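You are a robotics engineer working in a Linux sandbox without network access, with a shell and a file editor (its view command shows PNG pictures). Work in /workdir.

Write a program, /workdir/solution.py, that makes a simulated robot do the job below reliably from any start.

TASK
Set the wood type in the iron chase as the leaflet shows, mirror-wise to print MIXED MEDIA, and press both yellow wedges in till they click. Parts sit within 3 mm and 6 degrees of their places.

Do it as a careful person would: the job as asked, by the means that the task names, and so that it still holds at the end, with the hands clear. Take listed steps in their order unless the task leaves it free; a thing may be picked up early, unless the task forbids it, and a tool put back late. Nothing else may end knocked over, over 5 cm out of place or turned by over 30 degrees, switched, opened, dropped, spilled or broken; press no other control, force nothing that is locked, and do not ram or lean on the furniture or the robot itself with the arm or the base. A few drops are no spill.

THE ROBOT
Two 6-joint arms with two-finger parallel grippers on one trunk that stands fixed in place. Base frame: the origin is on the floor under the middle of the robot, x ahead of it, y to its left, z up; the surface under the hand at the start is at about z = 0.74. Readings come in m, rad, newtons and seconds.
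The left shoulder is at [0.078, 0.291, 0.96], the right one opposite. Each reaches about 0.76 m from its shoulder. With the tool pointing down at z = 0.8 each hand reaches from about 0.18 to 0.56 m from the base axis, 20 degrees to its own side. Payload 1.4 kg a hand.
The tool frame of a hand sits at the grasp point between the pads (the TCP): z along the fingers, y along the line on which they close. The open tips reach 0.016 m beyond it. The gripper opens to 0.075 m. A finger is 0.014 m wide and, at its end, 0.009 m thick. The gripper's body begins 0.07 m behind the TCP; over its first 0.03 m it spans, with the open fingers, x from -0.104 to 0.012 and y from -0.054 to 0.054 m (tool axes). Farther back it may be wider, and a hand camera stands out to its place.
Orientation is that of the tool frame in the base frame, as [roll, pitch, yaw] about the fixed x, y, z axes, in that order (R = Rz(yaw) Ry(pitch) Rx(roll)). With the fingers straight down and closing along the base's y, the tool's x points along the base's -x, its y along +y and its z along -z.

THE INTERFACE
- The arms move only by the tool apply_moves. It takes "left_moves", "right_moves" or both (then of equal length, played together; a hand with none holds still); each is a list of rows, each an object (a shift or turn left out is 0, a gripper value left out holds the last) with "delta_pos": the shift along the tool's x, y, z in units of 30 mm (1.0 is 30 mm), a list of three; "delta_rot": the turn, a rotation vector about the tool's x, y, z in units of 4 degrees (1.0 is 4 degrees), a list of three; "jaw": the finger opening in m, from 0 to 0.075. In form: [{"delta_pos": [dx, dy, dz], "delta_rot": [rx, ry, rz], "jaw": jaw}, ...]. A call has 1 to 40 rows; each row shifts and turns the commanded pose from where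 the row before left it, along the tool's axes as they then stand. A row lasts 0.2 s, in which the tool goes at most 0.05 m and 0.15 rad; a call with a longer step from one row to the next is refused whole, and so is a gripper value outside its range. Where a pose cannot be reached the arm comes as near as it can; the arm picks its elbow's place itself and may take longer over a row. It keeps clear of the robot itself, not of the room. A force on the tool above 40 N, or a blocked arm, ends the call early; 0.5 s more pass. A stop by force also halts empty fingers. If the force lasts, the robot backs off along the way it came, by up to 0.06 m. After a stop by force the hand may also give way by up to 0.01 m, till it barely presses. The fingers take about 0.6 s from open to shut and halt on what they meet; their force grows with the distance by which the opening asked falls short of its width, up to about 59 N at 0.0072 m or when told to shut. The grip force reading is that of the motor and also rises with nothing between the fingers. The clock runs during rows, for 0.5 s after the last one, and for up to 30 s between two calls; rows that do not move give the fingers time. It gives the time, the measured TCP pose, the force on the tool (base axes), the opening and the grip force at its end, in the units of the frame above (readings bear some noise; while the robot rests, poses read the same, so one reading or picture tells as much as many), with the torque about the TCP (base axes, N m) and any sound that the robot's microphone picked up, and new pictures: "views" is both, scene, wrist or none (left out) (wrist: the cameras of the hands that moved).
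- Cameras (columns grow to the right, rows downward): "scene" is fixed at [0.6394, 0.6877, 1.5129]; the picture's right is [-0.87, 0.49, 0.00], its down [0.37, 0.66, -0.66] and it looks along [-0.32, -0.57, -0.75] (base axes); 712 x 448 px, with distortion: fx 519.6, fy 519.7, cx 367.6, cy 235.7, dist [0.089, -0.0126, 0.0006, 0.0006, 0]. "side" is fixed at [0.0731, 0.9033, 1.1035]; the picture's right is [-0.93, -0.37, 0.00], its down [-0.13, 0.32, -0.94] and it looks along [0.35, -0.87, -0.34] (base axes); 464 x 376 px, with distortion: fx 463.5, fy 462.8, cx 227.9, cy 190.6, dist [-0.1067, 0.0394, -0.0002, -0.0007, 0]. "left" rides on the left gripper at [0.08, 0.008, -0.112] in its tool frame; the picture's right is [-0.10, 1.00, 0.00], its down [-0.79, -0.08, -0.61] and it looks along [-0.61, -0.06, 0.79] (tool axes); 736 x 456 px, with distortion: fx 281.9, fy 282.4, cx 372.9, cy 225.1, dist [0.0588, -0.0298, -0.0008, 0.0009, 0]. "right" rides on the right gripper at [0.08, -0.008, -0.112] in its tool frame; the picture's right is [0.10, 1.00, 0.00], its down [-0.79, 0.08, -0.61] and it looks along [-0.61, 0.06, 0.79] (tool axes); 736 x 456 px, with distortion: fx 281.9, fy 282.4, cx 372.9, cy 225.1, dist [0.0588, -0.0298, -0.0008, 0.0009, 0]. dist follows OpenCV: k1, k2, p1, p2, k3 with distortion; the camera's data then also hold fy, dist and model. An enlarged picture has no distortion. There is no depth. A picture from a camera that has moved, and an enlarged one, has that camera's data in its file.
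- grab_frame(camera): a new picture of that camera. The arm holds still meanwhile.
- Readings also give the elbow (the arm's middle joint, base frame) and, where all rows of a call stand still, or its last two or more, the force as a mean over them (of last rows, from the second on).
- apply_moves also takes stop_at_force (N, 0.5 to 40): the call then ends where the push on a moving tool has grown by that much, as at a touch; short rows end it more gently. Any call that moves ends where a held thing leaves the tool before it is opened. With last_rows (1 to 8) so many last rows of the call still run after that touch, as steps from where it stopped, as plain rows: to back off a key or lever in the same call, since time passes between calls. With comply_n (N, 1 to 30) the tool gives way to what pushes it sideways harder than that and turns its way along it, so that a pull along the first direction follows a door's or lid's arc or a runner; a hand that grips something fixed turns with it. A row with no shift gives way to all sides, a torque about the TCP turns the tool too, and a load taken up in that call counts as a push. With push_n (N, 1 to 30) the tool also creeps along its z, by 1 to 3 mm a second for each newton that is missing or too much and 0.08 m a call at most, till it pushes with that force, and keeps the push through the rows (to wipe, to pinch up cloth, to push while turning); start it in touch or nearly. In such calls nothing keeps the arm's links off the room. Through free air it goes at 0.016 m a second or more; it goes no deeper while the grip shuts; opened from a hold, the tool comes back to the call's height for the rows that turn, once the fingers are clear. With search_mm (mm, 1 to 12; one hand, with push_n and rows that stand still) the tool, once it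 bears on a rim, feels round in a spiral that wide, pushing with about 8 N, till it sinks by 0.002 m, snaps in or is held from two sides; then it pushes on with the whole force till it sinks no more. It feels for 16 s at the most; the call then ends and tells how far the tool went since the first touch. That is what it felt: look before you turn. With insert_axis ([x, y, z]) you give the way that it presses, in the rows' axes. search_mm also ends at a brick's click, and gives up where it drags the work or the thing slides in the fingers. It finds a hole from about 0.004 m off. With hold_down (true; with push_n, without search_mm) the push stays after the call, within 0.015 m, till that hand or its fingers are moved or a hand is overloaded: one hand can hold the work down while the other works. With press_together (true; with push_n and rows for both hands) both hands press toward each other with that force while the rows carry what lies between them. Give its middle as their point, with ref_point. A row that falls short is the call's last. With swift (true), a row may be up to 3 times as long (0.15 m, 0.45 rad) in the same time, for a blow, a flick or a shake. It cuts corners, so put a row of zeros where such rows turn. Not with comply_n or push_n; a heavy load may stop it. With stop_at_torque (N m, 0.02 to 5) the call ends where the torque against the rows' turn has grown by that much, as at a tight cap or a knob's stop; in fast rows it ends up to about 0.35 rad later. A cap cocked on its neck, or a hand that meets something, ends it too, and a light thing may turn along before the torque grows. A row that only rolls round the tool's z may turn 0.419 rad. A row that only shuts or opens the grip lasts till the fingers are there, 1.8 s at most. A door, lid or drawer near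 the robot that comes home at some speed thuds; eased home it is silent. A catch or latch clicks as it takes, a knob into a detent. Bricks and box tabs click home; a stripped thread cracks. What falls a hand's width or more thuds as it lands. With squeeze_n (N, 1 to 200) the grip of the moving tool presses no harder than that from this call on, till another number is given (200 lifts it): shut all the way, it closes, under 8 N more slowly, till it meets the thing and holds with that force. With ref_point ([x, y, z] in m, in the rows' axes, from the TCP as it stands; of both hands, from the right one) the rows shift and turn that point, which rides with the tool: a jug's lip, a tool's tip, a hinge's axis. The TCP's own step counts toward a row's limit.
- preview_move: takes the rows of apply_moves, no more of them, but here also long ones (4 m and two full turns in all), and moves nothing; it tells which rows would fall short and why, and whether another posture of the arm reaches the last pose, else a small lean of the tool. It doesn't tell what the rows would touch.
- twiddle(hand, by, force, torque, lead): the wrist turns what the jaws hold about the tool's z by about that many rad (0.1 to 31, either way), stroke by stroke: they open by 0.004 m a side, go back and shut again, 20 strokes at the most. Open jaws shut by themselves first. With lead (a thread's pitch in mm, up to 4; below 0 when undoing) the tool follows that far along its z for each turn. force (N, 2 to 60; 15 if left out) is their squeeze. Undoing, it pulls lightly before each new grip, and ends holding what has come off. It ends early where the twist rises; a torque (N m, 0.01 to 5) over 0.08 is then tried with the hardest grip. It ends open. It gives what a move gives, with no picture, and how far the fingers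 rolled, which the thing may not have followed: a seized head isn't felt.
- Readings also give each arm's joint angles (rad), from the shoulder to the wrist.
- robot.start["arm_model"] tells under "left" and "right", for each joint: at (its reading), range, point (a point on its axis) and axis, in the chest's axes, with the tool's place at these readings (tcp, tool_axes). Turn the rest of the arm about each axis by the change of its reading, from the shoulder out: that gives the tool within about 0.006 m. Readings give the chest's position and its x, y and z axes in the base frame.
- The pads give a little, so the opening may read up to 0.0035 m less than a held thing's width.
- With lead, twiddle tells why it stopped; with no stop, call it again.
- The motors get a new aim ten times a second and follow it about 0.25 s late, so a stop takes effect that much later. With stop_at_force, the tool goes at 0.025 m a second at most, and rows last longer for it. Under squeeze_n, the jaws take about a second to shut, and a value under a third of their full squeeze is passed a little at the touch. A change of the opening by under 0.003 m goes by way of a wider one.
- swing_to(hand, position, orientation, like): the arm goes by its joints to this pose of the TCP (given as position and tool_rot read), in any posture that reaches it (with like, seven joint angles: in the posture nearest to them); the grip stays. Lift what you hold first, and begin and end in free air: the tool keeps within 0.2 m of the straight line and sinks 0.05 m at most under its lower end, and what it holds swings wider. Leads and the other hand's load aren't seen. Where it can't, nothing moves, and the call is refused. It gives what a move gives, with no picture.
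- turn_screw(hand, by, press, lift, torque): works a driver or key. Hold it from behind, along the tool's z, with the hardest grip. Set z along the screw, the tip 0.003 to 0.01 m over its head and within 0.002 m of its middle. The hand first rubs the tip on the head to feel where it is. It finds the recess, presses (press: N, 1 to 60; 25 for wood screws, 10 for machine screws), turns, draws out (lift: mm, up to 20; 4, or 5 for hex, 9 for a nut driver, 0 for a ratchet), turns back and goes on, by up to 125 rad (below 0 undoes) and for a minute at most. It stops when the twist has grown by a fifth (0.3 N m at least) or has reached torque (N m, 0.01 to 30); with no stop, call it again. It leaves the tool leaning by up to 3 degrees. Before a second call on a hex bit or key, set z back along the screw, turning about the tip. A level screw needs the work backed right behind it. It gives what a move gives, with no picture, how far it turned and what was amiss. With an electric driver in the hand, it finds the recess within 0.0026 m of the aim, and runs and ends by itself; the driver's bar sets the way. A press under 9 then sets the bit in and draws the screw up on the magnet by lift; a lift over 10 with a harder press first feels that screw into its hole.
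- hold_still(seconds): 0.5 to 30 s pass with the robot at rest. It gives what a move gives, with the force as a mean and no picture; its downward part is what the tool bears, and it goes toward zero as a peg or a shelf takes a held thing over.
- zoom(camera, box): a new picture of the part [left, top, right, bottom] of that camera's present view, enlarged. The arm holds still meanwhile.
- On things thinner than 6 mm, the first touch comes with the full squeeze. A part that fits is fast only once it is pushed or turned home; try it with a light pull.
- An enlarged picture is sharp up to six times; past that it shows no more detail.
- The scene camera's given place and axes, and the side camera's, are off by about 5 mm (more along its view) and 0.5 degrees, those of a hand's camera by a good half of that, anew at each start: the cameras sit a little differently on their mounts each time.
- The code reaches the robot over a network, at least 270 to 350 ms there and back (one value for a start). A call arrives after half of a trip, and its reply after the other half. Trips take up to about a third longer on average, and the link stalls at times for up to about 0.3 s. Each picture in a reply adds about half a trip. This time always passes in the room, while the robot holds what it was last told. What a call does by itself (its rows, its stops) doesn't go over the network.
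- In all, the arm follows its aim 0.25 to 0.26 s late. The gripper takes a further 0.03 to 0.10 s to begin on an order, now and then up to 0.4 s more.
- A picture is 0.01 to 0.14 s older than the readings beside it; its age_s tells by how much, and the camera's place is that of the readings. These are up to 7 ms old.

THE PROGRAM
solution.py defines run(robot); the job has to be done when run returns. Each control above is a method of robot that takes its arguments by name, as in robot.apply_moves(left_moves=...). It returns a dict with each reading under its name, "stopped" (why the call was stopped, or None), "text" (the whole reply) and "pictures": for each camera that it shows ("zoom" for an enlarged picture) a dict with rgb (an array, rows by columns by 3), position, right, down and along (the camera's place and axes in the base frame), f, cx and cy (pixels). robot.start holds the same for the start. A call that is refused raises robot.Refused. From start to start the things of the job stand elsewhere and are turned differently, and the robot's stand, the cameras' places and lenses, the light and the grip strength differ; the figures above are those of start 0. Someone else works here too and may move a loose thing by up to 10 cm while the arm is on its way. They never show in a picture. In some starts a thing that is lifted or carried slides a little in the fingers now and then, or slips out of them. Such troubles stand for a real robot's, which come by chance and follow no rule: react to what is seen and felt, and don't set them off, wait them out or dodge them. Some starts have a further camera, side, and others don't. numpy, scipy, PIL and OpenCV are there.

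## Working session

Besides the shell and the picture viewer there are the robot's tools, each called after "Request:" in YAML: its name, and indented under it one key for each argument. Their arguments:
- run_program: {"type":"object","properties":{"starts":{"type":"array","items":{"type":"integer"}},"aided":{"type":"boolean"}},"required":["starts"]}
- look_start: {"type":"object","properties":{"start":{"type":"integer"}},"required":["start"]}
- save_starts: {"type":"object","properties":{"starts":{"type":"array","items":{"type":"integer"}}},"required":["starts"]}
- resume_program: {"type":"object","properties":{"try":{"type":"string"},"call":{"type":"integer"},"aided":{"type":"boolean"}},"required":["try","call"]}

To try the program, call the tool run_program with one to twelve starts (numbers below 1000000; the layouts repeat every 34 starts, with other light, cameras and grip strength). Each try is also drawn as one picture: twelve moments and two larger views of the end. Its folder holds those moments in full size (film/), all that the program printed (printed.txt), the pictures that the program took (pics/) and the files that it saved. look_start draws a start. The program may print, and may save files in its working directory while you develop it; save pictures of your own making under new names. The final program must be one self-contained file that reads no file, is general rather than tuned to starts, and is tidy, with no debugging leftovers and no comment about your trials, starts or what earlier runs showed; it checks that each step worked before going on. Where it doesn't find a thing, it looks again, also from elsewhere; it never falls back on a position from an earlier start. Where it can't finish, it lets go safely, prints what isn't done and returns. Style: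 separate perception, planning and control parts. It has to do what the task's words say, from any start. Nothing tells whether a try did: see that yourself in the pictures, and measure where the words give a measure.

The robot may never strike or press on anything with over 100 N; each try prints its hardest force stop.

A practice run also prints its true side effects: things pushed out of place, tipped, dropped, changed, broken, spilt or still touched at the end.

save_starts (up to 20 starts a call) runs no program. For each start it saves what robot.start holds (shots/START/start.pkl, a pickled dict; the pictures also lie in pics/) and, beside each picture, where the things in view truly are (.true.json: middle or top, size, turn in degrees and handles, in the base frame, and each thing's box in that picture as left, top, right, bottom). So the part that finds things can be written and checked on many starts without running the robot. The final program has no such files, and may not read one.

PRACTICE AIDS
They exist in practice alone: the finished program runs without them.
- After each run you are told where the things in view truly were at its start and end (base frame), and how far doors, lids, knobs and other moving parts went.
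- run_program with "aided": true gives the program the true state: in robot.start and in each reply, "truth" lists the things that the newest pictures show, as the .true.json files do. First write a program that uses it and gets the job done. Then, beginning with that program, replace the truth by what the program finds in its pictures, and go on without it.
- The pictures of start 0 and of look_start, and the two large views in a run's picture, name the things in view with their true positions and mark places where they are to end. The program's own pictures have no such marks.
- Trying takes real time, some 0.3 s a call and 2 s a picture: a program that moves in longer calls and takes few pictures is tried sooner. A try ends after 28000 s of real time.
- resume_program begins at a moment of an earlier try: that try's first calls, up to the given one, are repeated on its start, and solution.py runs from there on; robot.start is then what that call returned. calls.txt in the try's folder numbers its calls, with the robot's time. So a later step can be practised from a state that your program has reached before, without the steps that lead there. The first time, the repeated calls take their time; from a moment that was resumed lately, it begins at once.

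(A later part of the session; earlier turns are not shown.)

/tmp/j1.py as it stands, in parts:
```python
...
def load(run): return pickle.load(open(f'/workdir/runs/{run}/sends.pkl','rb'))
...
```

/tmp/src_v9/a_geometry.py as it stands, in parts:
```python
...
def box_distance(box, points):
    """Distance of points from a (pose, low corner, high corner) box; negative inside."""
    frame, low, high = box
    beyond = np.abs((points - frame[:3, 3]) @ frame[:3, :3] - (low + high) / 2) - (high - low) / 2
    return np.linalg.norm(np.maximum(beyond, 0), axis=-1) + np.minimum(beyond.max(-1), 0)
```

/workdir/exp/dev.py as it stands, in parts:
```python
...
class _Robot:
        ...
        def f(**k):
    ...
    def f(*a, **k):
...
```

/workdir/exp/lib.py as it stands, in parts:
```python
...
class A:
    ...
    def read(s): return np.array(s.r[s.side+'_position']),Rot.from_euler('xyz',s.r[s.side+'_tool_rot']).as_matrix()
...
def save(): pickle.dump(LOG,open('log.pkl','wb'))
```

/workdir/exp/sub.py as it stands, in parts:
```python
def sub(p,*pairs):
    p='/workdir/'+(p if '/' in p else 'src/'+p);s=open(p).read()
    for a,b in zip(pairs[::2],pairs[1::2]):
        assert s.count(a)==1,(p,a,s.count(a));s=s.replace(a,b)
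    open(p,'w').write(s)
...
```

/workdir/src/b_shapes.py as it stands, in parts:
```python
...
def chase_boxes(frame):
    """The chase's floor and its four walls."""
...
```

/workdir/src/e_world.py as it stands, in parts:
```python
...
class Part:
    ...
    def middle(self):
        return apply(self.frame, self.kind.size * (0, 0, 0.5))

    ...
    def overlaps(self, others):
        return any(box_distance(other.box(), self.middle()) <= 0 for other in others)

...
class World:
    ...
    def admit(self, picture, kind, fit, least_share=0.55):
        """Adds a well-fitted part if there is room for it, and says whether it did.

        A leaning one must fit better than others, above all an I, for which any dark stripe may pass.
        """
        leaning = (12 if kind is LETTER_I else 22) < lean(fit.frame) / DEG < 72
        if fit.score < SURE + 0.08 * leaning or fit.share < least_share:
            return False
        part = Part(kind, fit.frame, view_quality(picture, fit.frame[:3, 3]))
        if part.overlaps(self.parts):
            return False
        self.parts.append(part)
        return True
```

Request:
run_program:
  starts: [62,61,58]
  aided: true

```text
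start 62: the program ran to its end; ended at 1057 s after 470 calls; force stops 0; side effects: none; picture: runs/040_start62/film.png
truly, at the start (base frame, m): iron chase middle [0.512, -0.045, 0.754], turned -92.0 degrees; letter m block middle [0.302, 0.385, 0.752], turned -9.0 degrees; letter i block middle [0.321, 0.01, 0.755], turned -132.0 degrees; letter x block middle [0.563, 0.361, 0.758], turned -178.0 degrees; letter e block middle [0.594, -0.187, 0.758], turned 94.0 degrees; letter d block middle [0.488, 0.487, 0.758], turned -124.0 degrees; red diamond block middle [0.319, -0.191, 0.756], turned -43.0 degrees; blue star block middle [0.474, -0.205, 0.758], turned -56.0 degrees; letter m block middle [0.615, 0.293, 0.758], turned 2.0 degrees; letter e block middle [0.388, -0.194, 0.758], turned -45.0 degrees; letter d block middle [0.309, 0.261, 0.755], turned 120.0 degrees; letter i block middle [0.429, -0.273, 0.758], turned 39.0 degrees; letter a block middle [0.38, 0.332, 0.758], turned 39.0 degrees; spacing bar middle [0.624, -0.018, 0.752], turned -97.0 degrees; yellow wedge middle [0.324, 0.124, 0.755], turned -51.0 degrees; yellow wedge middle [0.5, -0.352, 0.75], turned -22.0 degrees
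truly, at the end (base frame, m): iron chase middle [0.512, -0.045, 0.754], turned -92.0 degrees; letter m block middle [0.538, -0.122, 0.763], turned -92.0 degrees; letter i block middle [0.54, -0.096, 0.763], turned -92.0 degrees; letter x block middle [0.54, -0.073, 0.763], turned -92.0 degrees; letter e block middle [0.482, -0.059, 0.763], turned -92.0 degrees; letter d block middle [0.483, -0.032, 0.763], turned -92.0 degrees; red diamond block middle [0.544, 0.012, 0.763], turned 88.0 degrees; blue star block middle [0.479, -0.122, 0.763], turned 88.0 degrees; letter m block middle [0.481, -0.089, 0.763], turned -92.0 degrees; letter e block middle [0.542, -0.045, 0.763], turned -92.0 degrees; letter d block middle [0.543, -0.019, 0.763], turned -92.0 degrees; letter i block middle [0.484, -0.01, 0.763], turned 88.0 degrees; letter a block middle [0.485, 0.015, 0.763], turned -92.0 degrees; spacing bar middle [0.512, -0.045, 0.757], turned -93.0 degrees; yellow wedge middle [0.545, 0.039, 0.762], turned 88.0 degrees; yellow wedge middle [0.486, 0.041, 0.762], turned 88.0 degrees
Setback: no grip is found for the spacing bar.
The type is set and both wedges have clicked.

start 61: the program ran to its end; ended at 1016 s after 487 calls; force stops 0; side effects: none; picture: runs/040_start61/film.png
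truly, at the start (base frame, m): iron chase middle [0.482, 0.1, 0.754], turned -90.0 degrees; letter m block middle [0.361, 0.336, 0.754], turned 95.0 degrees; letter i block middle [0.534, -0.082, 0.758], turned 105.0 degrees; letter x block middle [0.531, 0.506, 0.755], turned 129.0 degrees; letter e block middle [0.358, -0.221, 0.752], turned 10.0 degrees; letter d block middle [0.628, 0.411, 0.758], turned -11.0 degrees; red diamond block middle [0.48, -0.215, 0.758], turned -114.0 degrees; blue star block middle [0.523, -0.142, 0.758], turned 3.0 degrees; letter m block middle [0.406, 0.456, 0.758], turned -138.0 degrees; letter e block middle [0.654, -0.231, 0.758], turned 120.0 degrees; letter d block middle [0.357, 0.074, 0.754], turned -122.0 degrees; letter i block middle [0.552, -0.261, 0.758], turned -79.0 degrees; letter a block middle [0.596, 0.169, 0.758], turned 77.0 degrees; spacing bar middle [0.657, 0.036, 0.752], turned 103.0 degrees; yellow wedge middle [0.523, 0.26, 0.756], turned -64.0 degrees; yellow wedge middle [0.454, -0.07, 0.756], turned 148.0 degrees
truly, at the end (base frame, m): iron chase middle [0.482, 0.099, 0.754], turned -90.0 degrees; letter m block middle [0.512, 0.024, 0.763], turned -90.0 degrees; letter i block middle [0.512, 0.05, 0.763], turned 90.0 degrees; letter x block middle [0.512, 0.074, 0.763], turned 90.0 degrees; letter e block middle [0.512, 0.101, 0.763], turned -90.0 degrees; letter d block middle [0.453, 0.112, 0.763], turned -90.0 degrees; red diamond block middle [0.512, 0.159, 0.763], turned -90.0 degrees; blue star block middle [0.453, 0.021, 0.763], turned 90.0 degrees; letter m block middle [0.453, 0.055, 0.763], turned -90.0 degrees; letter e block middle [0.453, 0.085, 0.763], turned -90.0 degrees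; letter d block middle [0.512, 0.128, 0.763], turned -90.0 degrees; letter i block middle [0.453, 0.134, 0.763], turned 90.0 degrees; letter a block middle [0.453, 0.159, 0.763], turned -90.0 degrees; spacing bar middle [0.482, 0.099, 0.757], turned 90.0 degrees; yellow wedge middle [0.511, 0.185, 0.762], turned -89.0 degrees; yellow wedge middle [0.453, 0.185, 0.762], turned 90.0 degrees
Setback: the letter I is not where it was.
Setback: no grip is found for the spacing bar.
The type is set and both wedges have clicked.

start 58: the program ran to its end; ended at 861 s after 395 calls; force stops 0; side effects: none; picture: runs/040_start58/film.png
truly, at the start (base frame, m): iron chase middle [0.374, 0.076, 0.754], turned -90.0 degrees; letter m block middle [0.538, 0.298, 0.758], turned 60.0 degrees; letter i block middle [0.471, 0.047, 0.758], turned -163.0 degrees; letter x block middle [0.256, 0.409, 0.755], turned -26.0 degrees; letter e block middle [0.428, -0.298, 0.758], turned -4.0 degrees; letter d block middle [0.426, 0.425, 0.758], turned -117.0 degrees; red diamond block middle [0.535, -0.058, 0.758], turned -12.0 degrees; blue star block middle [0.27, 0.076, 0.757], turned 83.0 degrees; letter m block middle [0.409, 0.286, 0.758], turned 107.0 degrees; letter e block middle [0.472, -0.225, 0.758], turned -154.0 degrees; letter d block middle [0.278, 0.274, 0.758], turned -153.0 degrees; letter i block middle [0.301, -0.089, 0.758], turned 33.0 degrees; letter a block middle [0.492, 0.439, 0.758], turned -40.0 degrees; spacing bar middle [0.519, 0.075, 0.752], turned -88.0 degrees; yellow wedge middle [0.335, 0.414, 0.756], turned 116.0 degrees; yellow wedge middle [0.547, -0.267, 0.756], turned -51.0 degrees
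truly, at the end (base frame, m): iron chase middle [0.374, 0.076, 0.754], turned -90.0 degrees; letter m block middle [0.344, 0.031, 0.763], turned -90.0 degrees; letter i block middle [0.345, 0.111, 0.763], turned 90.0 degrees; letter x block middle [0.404, 0.05, 0.763], turned 90.0 degrees; letter e block middle [0.345, 0.062, 0.763], turned -90.0 degrees; letter d block middle [0.345, 0.088, 0.763], turned -90.0 degrees; red diamond block middle [0.404, 0.135, 0.763], turned 90.0 degrees; blue star block middle [0.344, -0.002, 0.763], turned 90.0 degrees; letter m block middle [0.403, 0.0, 0.763], turned -90.0 degrees; letter e block middle [0.404, 0.077, 0.763], turned -90.0 degrees; letter d block middle [0.404, 0.104, 0.763], turned -90.0 degrees; letter i block middle [0.403, 0.026, 0.763], turned 90.0 degrees; letter a block middle [0.345, 0.136, 0.763], turned -90.0 degrees; spacing bar middle [0.375, 0.075, 0.757], turned -90.0 degrees; yellow wedge middle [0.404, 0.161, 0.762], turned -90.0 degrees; yellow wedge middle [0.345, 0.161, 0.762], turned 90.0 degrees
The type is set and both wedges have clicked.
```

```bash
cd /workdir; for r in 040_start62 040_start61; do echo == $r; n=$(grep -n '==== 6 ' runs/$r/log.txt | head -1 | cut -d: -f1); m=$(grep -n '==== 7 ' runs/$r/log.txt | head -1 | cut -d: -f1); grep 'spacing bar' runs/$r/log.txt | head -8| cut -c1-200; echo ...;  sed -n "${n},${m}p" runs/$r/log.txt | grep -v 'SET letter\|SET red\|fit_chase' | cut -c1-220 | head -75; done
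```

```text
== 040_start62
#25 admit -> spacing bar score 0.75 share 0.62 (451.7 -69.0 745.4 | 5.6 -0.2 y87.6) ADDED
#28 measure -> spacing bar score 0.55 share 0.82 change [7.8 -3.1 1.3 1.3 -0.2 -0.1]
#31 measure -> spacing bar score 0.44 share 0.62 change [6.7 -4.7 -0.8 0.2 0.4 -0.1]
#37 measure -> spacing bar score 0.35 share 0.48 change [7. -2.8 2.1 -4.7 0.5 0.5]
#40 measure -> spacing bar score 0.51 share 0.73 change [5.3 -2.6 1.3 2.2 -0.2 0.1]
#98 measure -> spacing bar score 0.34 share 0.74 change [7.1 -3.3 -0.3 -5.5 0.6 -0.5]
#213 advance ==== 6 spacing bar cpu 67
#213 forget -> spacing bar inchase(24.3 -61.3 1.1 | 5.6 -0.2 y-179.7) TRUE(-30.9 111.0 -0.5 | tilt 0 y-5)
...
#213 advance ==== 6 spacing bar cpu 67
#213 plan_move -> None
#213 forget -> spacing bar inchase(24.3 -61.3 1.1 | 5.6 -0.2 y-179.7) TRUE(-30.9 111.0 -0.5 | tilt 0 y-5)
#213 look_at [453.9 -69.3]
#214 . move r 17 gap 75.0 F [4.0, 2.5, 1.1]
#215 track_chase True [-0.3 -1.3 -2.1 -0.6 -0. 0.2]
#215 measure -> SET spacing bar score 0.03 share 0.45 change [0. 0.1 0. 0.3 -0.4 0. ]
#215 measure -> blue star score 0.83 share 1.00 change [1.9 4.5 -0.5 0.2 -0. 0.3]
#215 admit -> spacing bar score 0.93 share 0.57 (631.7 -21.7 741.4 | -3.5 -1.7 y83.6) ADDED
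#215 !! Setback no grip is found for the spacing bar
#215 advance ==== 6 spacing bar cpu 73
#215 plan_move -> spacing bar right cost 5.6 pitch +29 tool(x[-0.9 -0.1 -0.5] y[0. 1. -0.2]) open 34 (631.7 -21.7 741.4 | -3.5 -1.7 y83.6) to (405.3 -39.3 746.0 | 0.0 -0.0 y79.5)
#215 take spacing bar
#216 . move r 16 gap 34.6 F [-6.1, -1.3, 0.5]
#217 measure -> spacing bar score 0.96 share 1.00 change [-1.6 2. 4.6 3.5 1.5 -1.5]
#218 . move r 8 gap 34.6 F [-10.6, -3.3, 0.5]
#218 settle -> [0.6 0.9 1. -0.1 -0.2 -0. ]
#219 measure -> spacing bar score 0.96 share 1.00 change [2. 2. -0.1 0.1 0. 0.2]
#220 . move r 5 gap 34.6 F [5.3, 0.0, 1.6]
#221 . move r 2 gap 34.6 F [-11.1, -3.5, 0.9]
#221 settle -> [0.7 -1.2 0.2 -0.1 0. -0. ]
#222 . move r 3 gap 34.6 F [3.1, -0.2, 3.6]
#223 . move r 3 gap 16.4 F [0.7, 0.0, 2.4]
#224 . move r 5 gap 16.4 F [-2.4, 0.4, -2.0]
#225 fit_held -> score 0.93 share 0.46 change [1.5 0.8 0.8 0.3 -0.1 0.5]
#225 put_down
#225 route -> vias 2
#226 . move r 27 gap 16.7 F [0.1, -0.5, 1.2]
#227 fit_held -> score 0.81 share 0.49 change [0.9 -1.3 -1.5 0.2 1.2 -1. ]
#228 . move r 5 gap 16.7 F [-0.7, 0.9, 1.5]
#229 . move r 5 gap 16.7 F [-0.6, -0.4, 4.2]
#229 let_go
#230 . move r 3 gap 31.7 F [-1.3, -0.9, 0.1]
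#231 . move r 4 gap 31.7 F [-0.1, -0.5, -2.0]
#232 measure -> spacing bar score 0.98 share 1.00 change [-0.6 2. 0.8 0.2 -0.4 0.9]
#232 advance ==== 6 spacing bar cpu 75
#232 plan_move -> spacing bar right cost 0.3 pitch +10 tool(x[-1. 0. -0.2] y[0. 1. 0.]) open 34 (405.6 -33.9 746.8 | 0.2 -0.4 y80.7) DIRECT
#232 take spacing bar
#233 . move r 10 gap 33.6 F [-4.8, -3.5, 0.3]
#234 measure -> spacing bar score 1.00 share 0.84 change [0.1 2.3 -0.2 -0.1 0.4 0. ]
#235 . move r 4 gap 33.6 F [0.8, -0.1, 0.9]
#235 settle -> [2. 1.6 1.4 0.3 -0.3 0. ]
#236 measure -> spacing bar score 0.99 share 0.86 change [0.8 0.2 -0.4 0.2 0.1 0.1]
#237 . move r 5 gap 33.6 F [0.9, 0.2, 0.6]
#237 settle -> [0.9 1. 1.2 0.2 -0.1 -0. ]
#238 . move r 3 gap 16.6 F [-0.5, -0.3, -0.5]
#239 . move r 5 gap 16.6 F [1.6, 1.5, -2.1]
#240 fit_held -> score 0.99 share 0.50 change [-0.1 0.1 -0.1 -0. -0.2 -0. ]
#240 set_in (1.4 1.1 5.0 | 0.0 -0.0 y0.0)
#240 route -> vias 1
#241 . move r 11 gap 16.6 F [-8.5, -4.4, -1.1]
#241 line_up
#242 fit_held -> score 0.99 share 0.50 change [-0.1 0. 0. -0. -0. 0. ]
#242 track_chase True [0.7 1.3 0.7 -0.1 0.1 -0.2] spacing bar inchase(-6.4 -18.5 49.9 | 0.6 -4.1 y-179.7) TRUE(-3.4 -18.1 49.5 | tilt 5 y-0)
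#243 . move r 3 gap 16.6 F [0.5, -0.2, 1.5]
#243 settle -> [0.8 1.5 0.9 0.1 -0. 0. ]
#244 . move r 32 gap 16.6 F [-5.5, -3.1, 1.3]
#245 fit_held -> score 0.98 share 0.53 change [-0.6 0.1 0. -0.1 0.1 0. ]
#245 track_chase True [0. -0.1 -0.4 0.3 -0.2 -0. ] spacing bar inchase(-1.2 -15.6 7.1 | 0.1 -1.4 y-180.0) TRUE(0.5 -15.0 7.5 | tilt 1 y-0)
#245 let_go
#246 . move r 3 gap 31.6 F [-0.8, 0.1, -0.4]
#247 . move r 5 gap 31.6 F [-2.0, -0.7, -0.9]
#248 track_chase True [0. 0.1 1.2 -0.2 0.1 0. ]
#248 measure -> SET spacing bar score 0.99 share 0.81 change [-1.8 -0.1 -1.3 -0.4 1.2 -0. ]
#248 inspect -> spacing bar inchase(0.5 -15.5 5.8 | -0.3 -0.2 y180.0) TRUE(0.5 -15.0 4.5 | tilt 0 y-1) place [1.4 1.1]
#248 advance ==== 6 spacing bar cpu 77
#248 push_bar
#249 . move r 4 gap 0.0 F [1.0, -0.1, 0.1]
#250 track_chase True [-1.9 -0.9 0.2 -0.1 -0. 0.2]
#251 . move r 4 gap 0.0 F [2.6, 1.1, 1.3]
#251 settle -> [0.1 0.8 0.9 -0.1 0.3 0. ]
#252 track_chase True [-0.5 -0.1 -1.1 -0. 0. 0. ]
#253 . move r 2 gap 0.0 F [-1.0, -1.0, -0.5]
#253 settle -> [0.5 -0.7 -0.6 -0.3 -0.1 -0.2]
#254 . move r 40 gap 0.0 F [-6.5, -3.0, -0.3]
== 040_start61
#25 admit -> spacing bar score 0.73 share 0.56 (418.0 118.3 746.8 | 4.7 -0.0 y92.7) ADDED
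#28 measure -> spacing bar score 0.48 share 0.77 change [-0. -2. 2.6 -1.9 -0.8 0.5]
#38 measure -> spacing bar score 0.48 share 1.00 change [13.5 -2.6 2.6 -2.5 -0.9 0.3]
#125 measure -> spacing bar score 0.22 share 0.62 change [0.4 -3.9 -1.2 -4.5 -0.6 -0.8]
#158 measure -> spacing bar score 0.15 share 0.52 change [0. -4.2 -0.8 -4.6 -0.7 0.8]
#160 measure -> spacing bar score 0.32 share 0.71 change [-0.1 -2. 4. -1.8 -0.8 1.1]
#174 measure -> spacing bar score 0.12 share 0.53 change [1. -4.9 -1.1 -4.6 -0.8 2.5]
#206 advance ==== 6 spacing bar cpu 58
...
#206 advance ==== 6 spacing bar cpu 58
#206 plan_move -> None
#206 forget -> spacing bar inchase(-2.5 -60.5 2.1 | 4.7 -0.0 y-180.0) TRUE(64.0 175.0 -0.5 | tilt 0 y-167)
#206 look_at [418.6 124.4]
#207 . move l 16 gap 74.6 F [2.4, -0.7, -0.4]
#208 track_chase True [6.5 1.8 0.1 -0.1 0.1 -0.3]
#208 measure -> SET spacing bar score 0.02 share 0.46 change [0.3 -0.2 -0. -0.1 0.7 -0. ]
#208 measure -> yellow wedge score 0.95 share 1.00 change [1.6 -2.7 -1.9 -0.1 0.2 -0.1]
#208 measure -> yellow wedge score 0.82 share 1.00 change [-5.1 -3.3 -2.6 -0.4 0.1 0.3]
#208 !! Setback no grip is found for the spacing bar
#208 advance ==== 6 spacing bar cpu 64
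#208 search
#208 look_at [504.4 182.9]
#209 . move l 4 gap 74.6 F [4.2, -1.2, 0.0]
#210 track_chase True [-4.7 2.7 0.1 0.2 0.3 0.3]
#210 measure -> SET spacing bar score 0.02 share 0.65 change [0.2 -0. 0. -0.3 0.5 -0.1]
#210 measure -> letter A score 0.88 share 1.00 change [-0.5 -2.4 -0.2 0. 0. 0. ]
#210 measure -> yellow wedge score 0.95 share 1.00 change [-2.6 -4.9 0. -0.6 2.2 -0.1]
#210 look_at [432.6 113.1]
#211 . move l 4 gap 74.6 F [-4.9, 2.3, 0.0]
#212 track_chase True [4.3 -3.6 -1.2 -0.4 -0.3 -0.2]
#212 measure -> SET spacing bar score 0.02 share 0.58 change [0.1 0.2 0. 0.1 0.7 -0. ]
#212 measure -> yellow wedge score 0.93 share 1.00 change [3.2 -2.9 -1.9 0.1 0.2 0. ]
#212 measure -> yellow wedge score 0.83 share 1.00 change [-2.2 4.6 -2. 0.7 -1.7 0.4]
#212 look_at [622.4 121.4]
#213 . move l 6 gap 74.6 F [3.4, -2.4, 1.1]
#214 track_chase True [-3.5 3.7 2. 0.3 0.3 0.5]
#214 measure -> SET spacing bar score 0.00 share 0.00 change [-3.5 0. 0. -0.2 0.5 -0. ]
#214 measure -> letter A score 0.90 share 1.00 change [-0.5 1.4 1.8 0. -0.1 0.2]
#214 admit -> spacing bar score 0.89 share 0.96 (669.0 68.3 744.2 | 3.4 -3.0 y-77.1) ADDED
#214 advance ==== 6 spacing bar cpu 67
#214 plan_move -> spacing bar left cost 5.6 pitch +34 tool(x[-0.8 0.1 -0.6] y[0. 1. 0.2]) open 34 (669.0 68.3 744.2 | 3.4 -3.0 y-77.1) to (512.4 326.8 746.0 | 0.0 -0.0 y22.5)
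#214 take spacing bar
#215 . move l 14 gap 34.4 F [-7.9, 1.0, 0.2]
#216 measure -> spacing bar score 0.97 share 0.97 change [1.4 -8.4 4.5 -2.7 2.6 3.1]
#217 . move l 4 gap 34.4 F [-4.4, 1.0, 1.0]
#217 settle -> [-2.2 1. -2.7 0.2 0.4 -0. ]
#218 measure -> spacing bar score 0.97 share 1.00 change [2.1 -2.2 -0.1 -0.4 0.2 -0.3]
#219 . move l 4 gap 34.4 F [-2.3, 0.3, 0.9]
#220 . move l 3 gap 34.4 F [-1.8, 0.5, 0.6]
#221 . move l 2 gap 34.4 F [2.0, 0.5, 1.7]
#221 settle -> [1.8 0.7 0.5 -0.1 -0.4 -0.1]
#222 . move l 3 gap 34.4 F [4.3, 0.4, 3.3]
#223 . move l 3 gap 16.7 F [4.0, -0.3, 2.5]
#224 . move l 5 gap 16.7 F [-3.7, 1.1, -1.8]
#225 fit_held -> score 0.64 share 0.60 change [0.8 -0.2 0.1 0.3 -0.2 -0.4]
#225 put_down
#225 route -> vias 2
#226 . move l 38 gap 16.7 F [-5.0, -0.3, 1.1]
#227 fit_held -> score 0.65 share 0.58 change [0.6 0.1 -0.5 0.3 0.1 0.2]
#228 . move l 5 gap 16.7 F [-0.1, -0.8, 2.4]
#229 . move l 5 gap 16.7 F [-2.4, -0.4, 5.9]
#229 let_go
#230 . move l 3 gap 31.8 F [0.3, 0.2, -0.2]
#231 . move l 4 gap 31.8 F [-0.9, -0.7, -2.8]
#232 measure -> spacing bar score 0.98 share 1.00 change [-0.5 0.1 2.9 -0.3 -0.2 0. ]
#232 advance ==== 6 spacing bar cpu 69
#232 plan_move -> spacing bar left cost 0.1 pitch +0 tool(x[-1. 0. 0.] y[0. 1. 0.]) open 34 (512.2 327.2 748.9 | -0.3 -0.2 y22.3) DIRECT
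#232 take spacing bar
#233 . move l 20 gap 33.3 F [-7.4, -1.1, -0.4]
#234 measure -> yellow wedge score 0.74 share 1.00 change [5.3 -1.5 1.3 0.1 0.5 -0.2]
#234 measure -> spacing bar score 0.99 share 0.88 change [-3.4 1.4 -3.1 0.3 0.2 -0.2]
#235 . move l 5 gap 33.3 F [2.5, 0.7, 1.1]
#235 settle -> [3. -1.3 0.6 -0.3 -0.5 0.3]
#236 measure -> spacing bar score 0.99 share 0.89 change [0.4 -2.6 -1.3 0. -0.2 -0.3]
#237 . move l 5 gap 33.3 F [0.7, 0.7, 0.9]
#238 . move l 2 gap 33.3 F [-5.2, -0.3, 1.6]
#239 . move l 2 gap 33.3 F [-0.2, -0.3, -0.6]
#240 . move l 2 gap 33.3 F [0.5, -1.1, -0.2]
#240 settle -> [0.7 -0.8 0.5 -0.2 -0.2 0.3]
#241 . move l 3 gap 16.9 F [-0.9, -0.9, 0.3]
#242 . move l 5 gap 16.9 F [1.8, -0.8, -1.6]
#243 fit_held -> score 0.99 share 0.53 change [0.9 0.1 -0.1 -0. -0. -0.1]
#243 set_in (1.4 1.1 5.0 | 0.0 -0.0 y0.0)
#243 route -> vias 2
```

```bash
cd /workdir; export OMP_NUM_THREADS=1 OPENBLAS_NUM_THREADS=1; python3 - <<'EOF'
exec(open('/workdir/exp/sub.py').read())
sub('src/e_world.py','''        if part.overlaps(self.parts):
            return False
''','''        if part.overlaps(self.parts) or any(box_distance(box, part.middle()) <= 0 for box in chase_boxes(self.chase)):
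            return False
''')
EOF
awk 'length>120{print FILENAME": "FNR}' src/*.py; grep -n -A8 "^def box_distance" src/a_geometry.py; python3 build.py exp/dev.py
```

```text
109:def box_distance(box, points):
110-    """Distance of points from a (pose, low corner, high corner) box; negative inside."""
111-    frame, low, high = box
112-    beyond = np.abs((points - frame[:3, 3]) @ frame[:3, :3] - (low + high) / 2) - (high - low) / 2
113-    return np.linalg.norm(np.maximum(beyond, 0), axis=-1) + np.minimum(beyond.max(-1), 0)
2495 lines
```

Request:
run_program:
  starts: [25,26,27]
  aided: true

```text
start 25: the program ran to its end; ended at 1014 s after 458 calls; force stops 0; side effects: none; picture: runs/041_start25/film.png
truly, at the start (base frame, m): iron chase middle [0.479, 0.166, 0.754], turned -90.0 degrees; letter m block middle [0.589, 0.337, 0.758], turned -109.0 degrees; letter i block middle [0.502, -0.162, 0.758], turned 173.0 degrees; letter x block middle [0.352, 0.165, 0.752], turned 125.0 degrees; letter e block middle [0.52, -0.106, 0.758], turned 109.0 degrees; letter d block middle [0.667, 0.405, 0.758], turned 89.0 degrees; red diamond block middle [0.681, -0.109, 0.758], turned 139.0 degrees; blue star block middle [0.442, -0.138, 0.758], turned -73.0 degrees; letter m block middle [0.434, 0.502, 0.758], turned 116.0 degrees; letter e block middle [0.541, -0.23, 0.756], turned 15.0 degrees; letter d block middle [0.51, 0.436, 0.758], turned -20.0 degrees; letter i block middle [0.568, 0.185, 0.758], turned -8.0 degrees; letter a block middle [0.534, 0.508, 0.758], turned -17.0 degrees; spacing bar middle [0.624, 0.166, 0.752], turned -88.0 degrees; yellow wedge middle [0.674, 0.306, 0.756], turned 178.0 degrees; yellow wedge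 middle [0.495, -0.025, 0.756], turned -26.0 degrees
truly, at the end (base frame, m): iron chase middle [0.479, 0.166, 0.754], turned -90.0 degrees; letter m block middle [0.45, 0.121, 0.763], turned -90.0 degrees; letter i block middle [0.451, 0.2, 0.763], turned -90.0 degrees; letter x block middle [0.509, 0.14, 0.763], turned 90.0 degrees; letter e block middle [0.45, 0.151, 0.763], turned -90.0 degrees; letter d block middle [0.45, 0.178, 0.763], turned -90.0 degrees; red diamond block middle [0.509, 0.225, 0.763], turned -90.0 degrees; blue star block middle [0.45, 0.087, 0.763], turned -90.0 degrees; letter m block middle [0.509, 0.09, 0.763], turned -90.0 degrees; letter e block middle [0.509, 0.167, 0.763], turned -90.0 degrees; letter d block middle [0.509, 0.194, 0.763], turned -90.0 degrees; letter i block middle [0.509, 0.116, 0.763], turned -90.0 degrees; letter a block middle [0.45, 0.225, 0.763], turned -90.0 degrees; spacing bar middle [0.48, 0.165, 0.757], turned -90.0 degrees; yellow wedge middle [0.45, 0.251, 0.762], turned 90.0 degrees; yellow wedge middle [0.509, 0.251, 0.762], turned -89.0 degrees
Setback: the spacing bar lies otherwise than thought.
Setback: the letter E lies otherwise than thought.
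The type is set and both wedges have clicked.

start 26: the program ran to its end; ended at 1145 s after 531 calls; force stops 0; side effects: none; picture: runs/041_start26/film.png
truly, at the start (base frame, m): iron chase middle [0.332, 0.15, 0.754], turned -90.0 degrees; letter m block middle [0.479, 0.264, 0.758], turned -57.0 degrees; letter i block middle [0.446, -0.231, 0.758], turned -174.0 degrees; letter x block middle [0.374, 0.325, 0.758], turned 76.0 degrees; letter e block middle [0.436, -0.087, 0.758], turned 70.0 degrees; letter d block middle [0.212, 0.341, 0.755], turned 140.0 degrees; red diamond block middle [0.536, -0.141, 0.758], turned -24.0 degrees; blue star block middle [0.291, -0.209, 0.758], turned -117.0 degrees; letter m block middle [0.339, 0.497, 0.758], turned 157.0 degrees; letter e block middle [0.494, -0.249, 0.756], turned 138.0 degrees; letter d block middle [0.215, 0.226, 0.754], turned 170.0 degrees; letter i block middle [0.254, -0.127, 0.758], turned -168.0 degrees; letter a block middle [0.235, 0.448, 0.758], turned 100.0 degrees; spacing bar middle [0.483, 0.124, 0.752], turned -52.0 degrees; yellow wedge middle [0.401, 0.567, 0.748], turned -68.0 degrees; yellow wedge middle [0.376, -0.261, 0.748], turned -116.0 degrees
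truly, at the end (base frame, m): iron chase middle [0.333, 0.149, 0.754], turned -90.0 degrees; letter m block middle [0.362, 0.073, 0.763], turned -90.0 degrees; letter i block middle [0.362, 0.1, 0.763], turned -90.0 degrees; letter x block middle [0.362, 0.123, 0.763], turned -90.0 degrees; letter e block middle [0.303, 0.135, 0.763], turned -90.0 degrees; letter d block middle [0.303, 0.161, 0.763], turned -90.0 degrees; red diamond block middle [0.363, 0.208, 0.763], turned 90.0 degrees; blue star block middle [0.303, 0.071, 0.763], turned -90.0 degrees; letter m block middle [0.303, 0.104, 0.763], turned -90.0 degrees; letter e block middle [0.362, 0.151, 0.763], turned -90.0 degrees; letter d block middle [0.363, 0.177, 0.763], turned -90.0 degrees; letter i block middle [0.303, 0.184, 0.763], turned -90.0 degrees; letter a block middle [0.303, 0.209, 0.763], turned -90.0 degrees; spacing bar middle [0.333, 0.148, 0.757], turned -90.0 degrees; yellow wedge middle [0.362, 0.234, 0.762], turned 90.0 degrees; yellow wedge middle [0.304, 0.235, 0.762], turned -90.0 degrees
Setback: the yellow wedge is not where it was.
Setback: the letter D does not go in.
The type is set and both wedges have clicked.

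start 27: the program ran to its end; ended at 1084 s after 512 calls; force stops 0; side effects: none; picture: runs/041_start27/film.png
truly, at the start (base frame, m): iron chase middle [0.482, 0.1, 0.754], turned -90.0 degrees; letter m block middle [0.361, 0.336, 0.754], turned 95.0 degrees; letter i block middle [0.534, -0.082, 0.758], turned 105.0 degrees; letter x block middle [0.531, 0.506, 0.755], turned 129.0 degrees; letter e block middle [0.358, -0.221, 0.752], turned 10.0 degrees; letter d block middle [0.628, 0.411, 0.758], turned -11.0 degrees; red diamond block middle [0.48, -0.215, 0.758], turned -114.0 degrees; blue star block middle [0.523, -0.142, 0.758], turned 3.0 degrees; letter m block middle [0.406, 0.456, 0.758], turned -138.0 degrees; letter e block middle [0.654, -0.231, 0.758], turned 120.0 degrees; letter d block middle [0.357, 0.074, 0.754], turned -122.0 degrees; letter i block middle [0.552, -0.261, 0.758], turned -79.0 degrees; letter a block middle [0.596, 0.169, 0.758], turned 77.0 degrees; spacing bar middle [0.657, 0.036, 0.752], turned 103.0 degrees; yellow wedge middle [0.523, 0.26, 0.756], turned -64.0 degrees; yellow wedge middle [0.454, -0.07, 0.756], turned 148.0 degrees
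truly, at the end (base frame, m): iron chase middle [0.483, 0.1, 0.754], turned -90.0 degrees; letter m block middle [0.512, 0.024, 0.763], turned -90.0 degrees; letter i block middle [0.512, 0.05, 0.763], turned 90.0 degrees; letter x block middle [0.512, 0.074, 0.763], turned 90.0 degrees; letter e block middle [0.512, 0.101, 0.763], turned -90.0 degrees; letter d block middle [0.453, 0.112, 0.763], turned -90.0 degrees; red diamond block middle [0.512, 0.159, 0.763], turned -90.0 degrees; blue star block middle [0.453, 0.021, 0.763], turned 90.0 degrees; letter m block middle [0.453, 0.055, 0.763], turned -90.0 degrees; letter e block middle [0.453, 0.085, 0.763], turned -90.0 degrees; letter d block middle [0.512, 0.128, 0.763], turned -90.0 degrees; letter i block middle [0.453, 0.134, 0.763], turned -90.0 degrees; letter a block middle [0.453, 0.159, 0.763], turned -90.0 degrees; spacing bar middle [0.483, 0.099, 0.757], turned 90.0 degrees; yellow wedge middle [0.512, 0.185, 0.762], turned 90.0 degrees; yellow wedge middle [0.453, 0.185, 0.762], turned 90.0 degrees
Setback: the letter E lies otherwise than thought.
The type is set and both wedges have clicked.
```

```bash
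cd /workdir; n=$(grep -n 'does not go in' runs/041_start26/log.txt | head -1 | cut -d: -f1); sed -n "$((n-42)),$((n))p" runs/041_start26/log.txt | cut -c1-230; echo; n=$(grep -n 'bar lies other' runs/041_start25/log.txt | head -1 | cut -d: -f1); sed -n "$((n-10)),$((n+22))p" runs/041_start25/log.txt | cut -c1-230; sed -n 1,3p runs/038_start25/calls.txt | cut -c1-200; grep -n '70, 0, 666' runs/038_start25/calls.txt | cut -c1-60 | tr '\n' ' '; ls runs/038_start25/pics | wc -l
```

```text
#214 measure -> SET letter X score 0.91 share 0.89 change [0.5 0.8 0.4 0.5 -0.4 0.1]
#214 inspect -> letter E inchase(-2.3 29.6 5.5 | -0.0 0.3 y0.0) TRUE(-2.0 30.0 5.5 | tilt 0 y0) place [-1.1 30.1]
#214 advance ==== 4 letter D cpu 68
#214 plan_move -> letter D left cost 2.6 pitch -20 tool(x[0.9 -0. 0.3] y[-0. -1. 0.]) open 56 (204.6 226.8 738.9 | 0.0 15.6 y169.8) DIRECT
#214 take letter D
#215 . move r 20 gap 53.8 F [3.5, -1.0, 0.7]
#216 . move l 12 gap 55.7 F [0.7, 1.2, 1.7]
#217 measure -> letter D score 0.00 share 0.00 change [0. 0. 0. 0. 0. 0.]
#218 . move l 4 gap 55.7 F [-0.8, 0.2, 2.2]
#218 settle -> [-0.7 0. 0.2 -0.1 0.2 0. ]
#219 measure -> letter D score 0.00 share 0.00 change [0. 0. 0. 0. 0. 0.]
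#220 . move l 5 gap 55.7 F [-0.8, -0.3, 0.6]
#220 settle -> [-0.7 0.8 -0.4 0.1 0.4 0.2]
#221 . move l 3 gap 38.9 F [-1.7, 0.1, 0.0]
#222 . move l 5 gap 38.9 F [-0.6, 0.0, -3.8]
#223 fit_held -> score 0.98 share 0.05 change [-2.9 -0. 0.3 0. 7.8 0.1]
#223 set_in (-27.6 30.1 5.0 | 0.0 -0.0 y0.0)
#223 route -> vias 1
#224 . move l 20 gap 38.9 F [-0.2, 0.3, 1.1]
#224 line_up
#225 fit_held -> score 0.94 share 0.87 change [4. 0.1 5.4 0.2 -10.8 -0.3]
#225 fit_chase -> score 0.89 share 0.57
#225 track_chase True [0.8 -6. -1.7 -0.7 -0.7 0.8] letter D inchase(-32.6 28.1 55.5 | 1.0 -9.7 y-1.0) TRUE(-35.0 29.0 54.5 | tilt 9 y-1)
#226 . move l 4 gap 38.9 F [2.7, 0.2, -1.5]
#226 settle -> [0.6 -0.8 1.3 -0.5 -0.3 -0.4]
#227 . move l 21 gap 38.9 F [-7.7, 6.8, 13.9]
#228 fit_held -> score 0.96 share 0.78 change [-0. -0. 0.1 -0.1 0.2 0. ]
#228 fit_chase -> score 0.91 share 0.46
#228 track_chase True [1.9 -0.2 0.2 0.1 0.1 -0.3] letter D inchase(-28.1 20.8 10.0 | -2.9 1.3 y0.3) TRUE(-28.0 22.0 9.5 | tilt 4 y0)
#229 . move l 6 gap 38.9 F [2.8, -0.2, -2.4]
#229 line_up
#230 fit_held -> score 0.95 share 0.87 change [0.1 0.1 0.1 0.2 -0.2 -0.1]
#230 fit_chase -> score 0.90 share 0.52
#230 track_chase True [-2.5 0.8 0.6 -0.1 -0.1 0.2] letter D inchase(-33.2 21.4 35.6 | 0.5 0.2 y-0.1) TRUE(-33.0 22.0 34.5 | tilt 1 y0)
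#231 . move l 2 gap 38.9 F [-4.1, -1.4, 0.9]
#232 . move l 2 gap 38.9 F [-2.2, -0.1, -1.5]
#232 settle -> [0.2 1.2 0.4 0.2 0.1 0.1]
#233 . move l 21 gap 38.9 F [-8.6, 6.4, 15.3]
#234 fit_held -> score 0.95 share 0.78 change [-0.1 -0. -0.1 -0.2 0.1 0.1]
#234 fit_chase -> score 0.91 share 0.46
#234 track_chase True [2.5 -0.8 -0.7 0.1 0.1 -0.3] letter D inchase(-28.4 20.8 9.6 | -2.8 1.8 y0.6) TRUE(-28.0 22.0 8.5 | tilt 4 y0)
#235 . move l 6 gap 38.9 F [2.2, -0.5, -1.3]
#235 !! Setback the letter D does not go in

#193 . move l 16 gap 74.9 F [9.3, -1.6, 0.6]
#194 fit_chase -> score 0.95 share 0.13
#194 track_chase True [1.9 2.1 0.6 0.1 0. -0. ]
#194 measure -> SET letter M score 0.94 share 0.48 change [0.2 -0.2 -0.3 -0.4 0.9 0.2]
#194 measure -> SET letter I score 0.92 share 0.45 change [-0.1 0.1 -0.3 0. -1.1 -0.1]
#194 measure -> SET letter E score 0.86 share 0.43 change [-0. -0. -0.3 0.1 1.2 -0.6]
#194 measure -> SET letter X score 0.98 share 0.42 change [-0.3 -0.2 -0.4 -0.2 -1.3 -0. ]
#194 measure -> spacing bar score 0.94 share 1.00 change [-14.4 -2.1 8.2 -0.1 -0.5 0.2]
#194 measure -> yellow wedge score 0.84 share 1.00 change [1.3 -1.7 2.8 0. -0.6 -0.2]
#194 measure -> letter M score 0.92 share 0.59 change [1.8 2.6 1.5 -0.1 0.1 0. ]
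#194 !! Surprise the spacing bar lies otherwise than thought
#194 advance ==== 6 spacing bar cpu 103
#194 plan_move -> spacing bar left cost 4.1 pitch -5 tool(x[-1. 0. 0.1] y[0. 1. -0.2]) open 34 (634.1 168.9 741.8 | -2.6 0.0 y91.8) to (486.5 405.0 746.0 | 0.0 -0.0 y100.0)
#194 take spacing bar
#195 . move l 16 gap 34.2 F [-6.9, 0.0, 0.5]
#196 measure -> spacing bar score 0.98 share 0.61 change [8.6 4.2 -4. 1. -0.6 0.4]
#197 . move l 6 gap 34.2 F [-1.0, -0.2, 0.6]
#197 settle -> [-1.8 -0.1 -3. 0.3 0.8 0.1]
#198 measure -> spacing bar score 0.85 share 0.67 change [-2.8 1.7 5.8 2. 0.9 -0.3]
#199 . move l 10 gap 34.2 F [-5.6, 0.0, 1.1]
#200 . move l 2 gap 34.2 F [0.3, 0.2, 1.0]
#200 settle -> [1.9 -0.5 0.4 0. -0.2 0.2]
#201 . move l 4 gap 34.2 F [0.1, 0.0, 2.6]
#202 . move l 3 gap 17.1 F [3.5, -0.1, 3.0]
#203 . move l 6 gap 17.1 F [-3.7, 0.5, -1.7]
#204 fit_held -> score 0.99 share 0.42 change [-4.8 0.2 3.4 -0.3 0.6 -0.4]
#204 put_down
#204 route -> vias 1
#205 . move l 14 gap 17.1 F [-0.3, 1.1, 1.4]
#206 fit_held -> score 1.00 share 0.42 change [-0.4 0. 0.1 0. -0.2 0.1]
#207 . move l 5 gap 17.1 F [-1.1, -0.1, 0.2]
#208 . move l 5 gap 17.1 F [3.2, 0.9, 2.1]
#208 let_go
1 2.0 s apply_moves
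2 3.5 s apply_moves
3 4.7 s apply_moves
360
```

```bash
cd /workdir; cat > /tmp/v11.py <<'EOF'
import glob,json,sys,numpy as np
from PIL import Image,ImageDraw
run=sys.argv[1];fs=sorted([g for g in glob.glob(f'/workdir/runs/{run}/pics/*.png') if '/000_' not in g],key=lambda g:int(g.split('/')[-1].split('_')[0]))
J=[json.load(open(f[:-4]+'.json')) for f in fs]
if len(sys.argv)==2:
    print(J[30].keys());print(' '.join(f"{i}:{round(j['f'])}" for i,j in enumerate(J)))
else:
    ids=eval(sys.argv[2]);W,H=368,228;n=4;im=Image.new('RGB',(W*n,H*((len(ids)+n-1)//n)))
    for k,i in enumerate(ids):
        t=Image.open(fs[i]).convert('RGB').resize((W,H));ImageDraw.Draw(t).text((3,3),f"{i} {np.round(J[i]['position'],2)}",fill=(255,255,0));im.paste(t,(k%n*W,k//n*H))
    im.save('/tmp/v11.png')
EOF
python3 /tmp/v11.py 038_start25
```

```text
dict_keys(['position', 'right', 'down', 'along', 'f', 'cx', 'cy', 'age_s'])
0:282 1:532 2:541 3:282 4:532 5:541 6:282 7:532 8:541 9:282 10:532 11:541 12:352 13:352 14:460 15:460 16:460 17:460 18:460 19:460 20:460 21:460 22:460 23:460 24:460 25:460 26:460 27:460 28:460 29:460 30:460 31:460 32:460 33:460 34:460 35:460 36:460 37:460 38:460 39:460 40:460 41:460 42:460 43:460 44:460 45:460 46:460 47:460 48:460 49:460 50:460 51:460 52:460 53:460 54:460 55:460 56:460 57:460 58:460 59:460 60:460 61:460 62:460 63:460 64:460 65:460 66:460 67:460 68:460 69:460 70:352 71:352 72:460 73:352 74:352 75:460 76:352 77:352 78:460 79:352 80:352 81:352 82:460 83:352 84:352 85:460 86:352 87:352 88:460 89:352 90:352 91:352 92:352 93:352 94:352 95:352 96:352 97:352 98:352 99:352 100:352 101:352 102:352 103:460 104:460 105:460 106:460 107:460 108:460 109:460 110:460 111:460 112:460 113:460 114:460 115:460 116:460 117:460 118:460 119:460 120:460 121:460 122:460 123:460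 124:460 125:460 126:460 127:460 128:460 129:460 130:460 131:460 132:460 133:460 134:460 135:460 136:460 137:460 138:460 139:460 140:460 141:460 142:460 143:460 144:460 145:460 146:460 147:460 148:460 149:460 150:460 151:460 152:460 153:460 154:460 155:460 156:460 157:460 158:460 159:460 160:460 161:460 162:352 163:352 164:460 165:460 166:460 167:460 168:460 169:460 170:460 171:352 172:352 173:460 174:460 175:460
```

```bash
cd /workdir; python3 /tmp/v11.py 038_start25 "range(70,94)"
```

```text
(no output)
```

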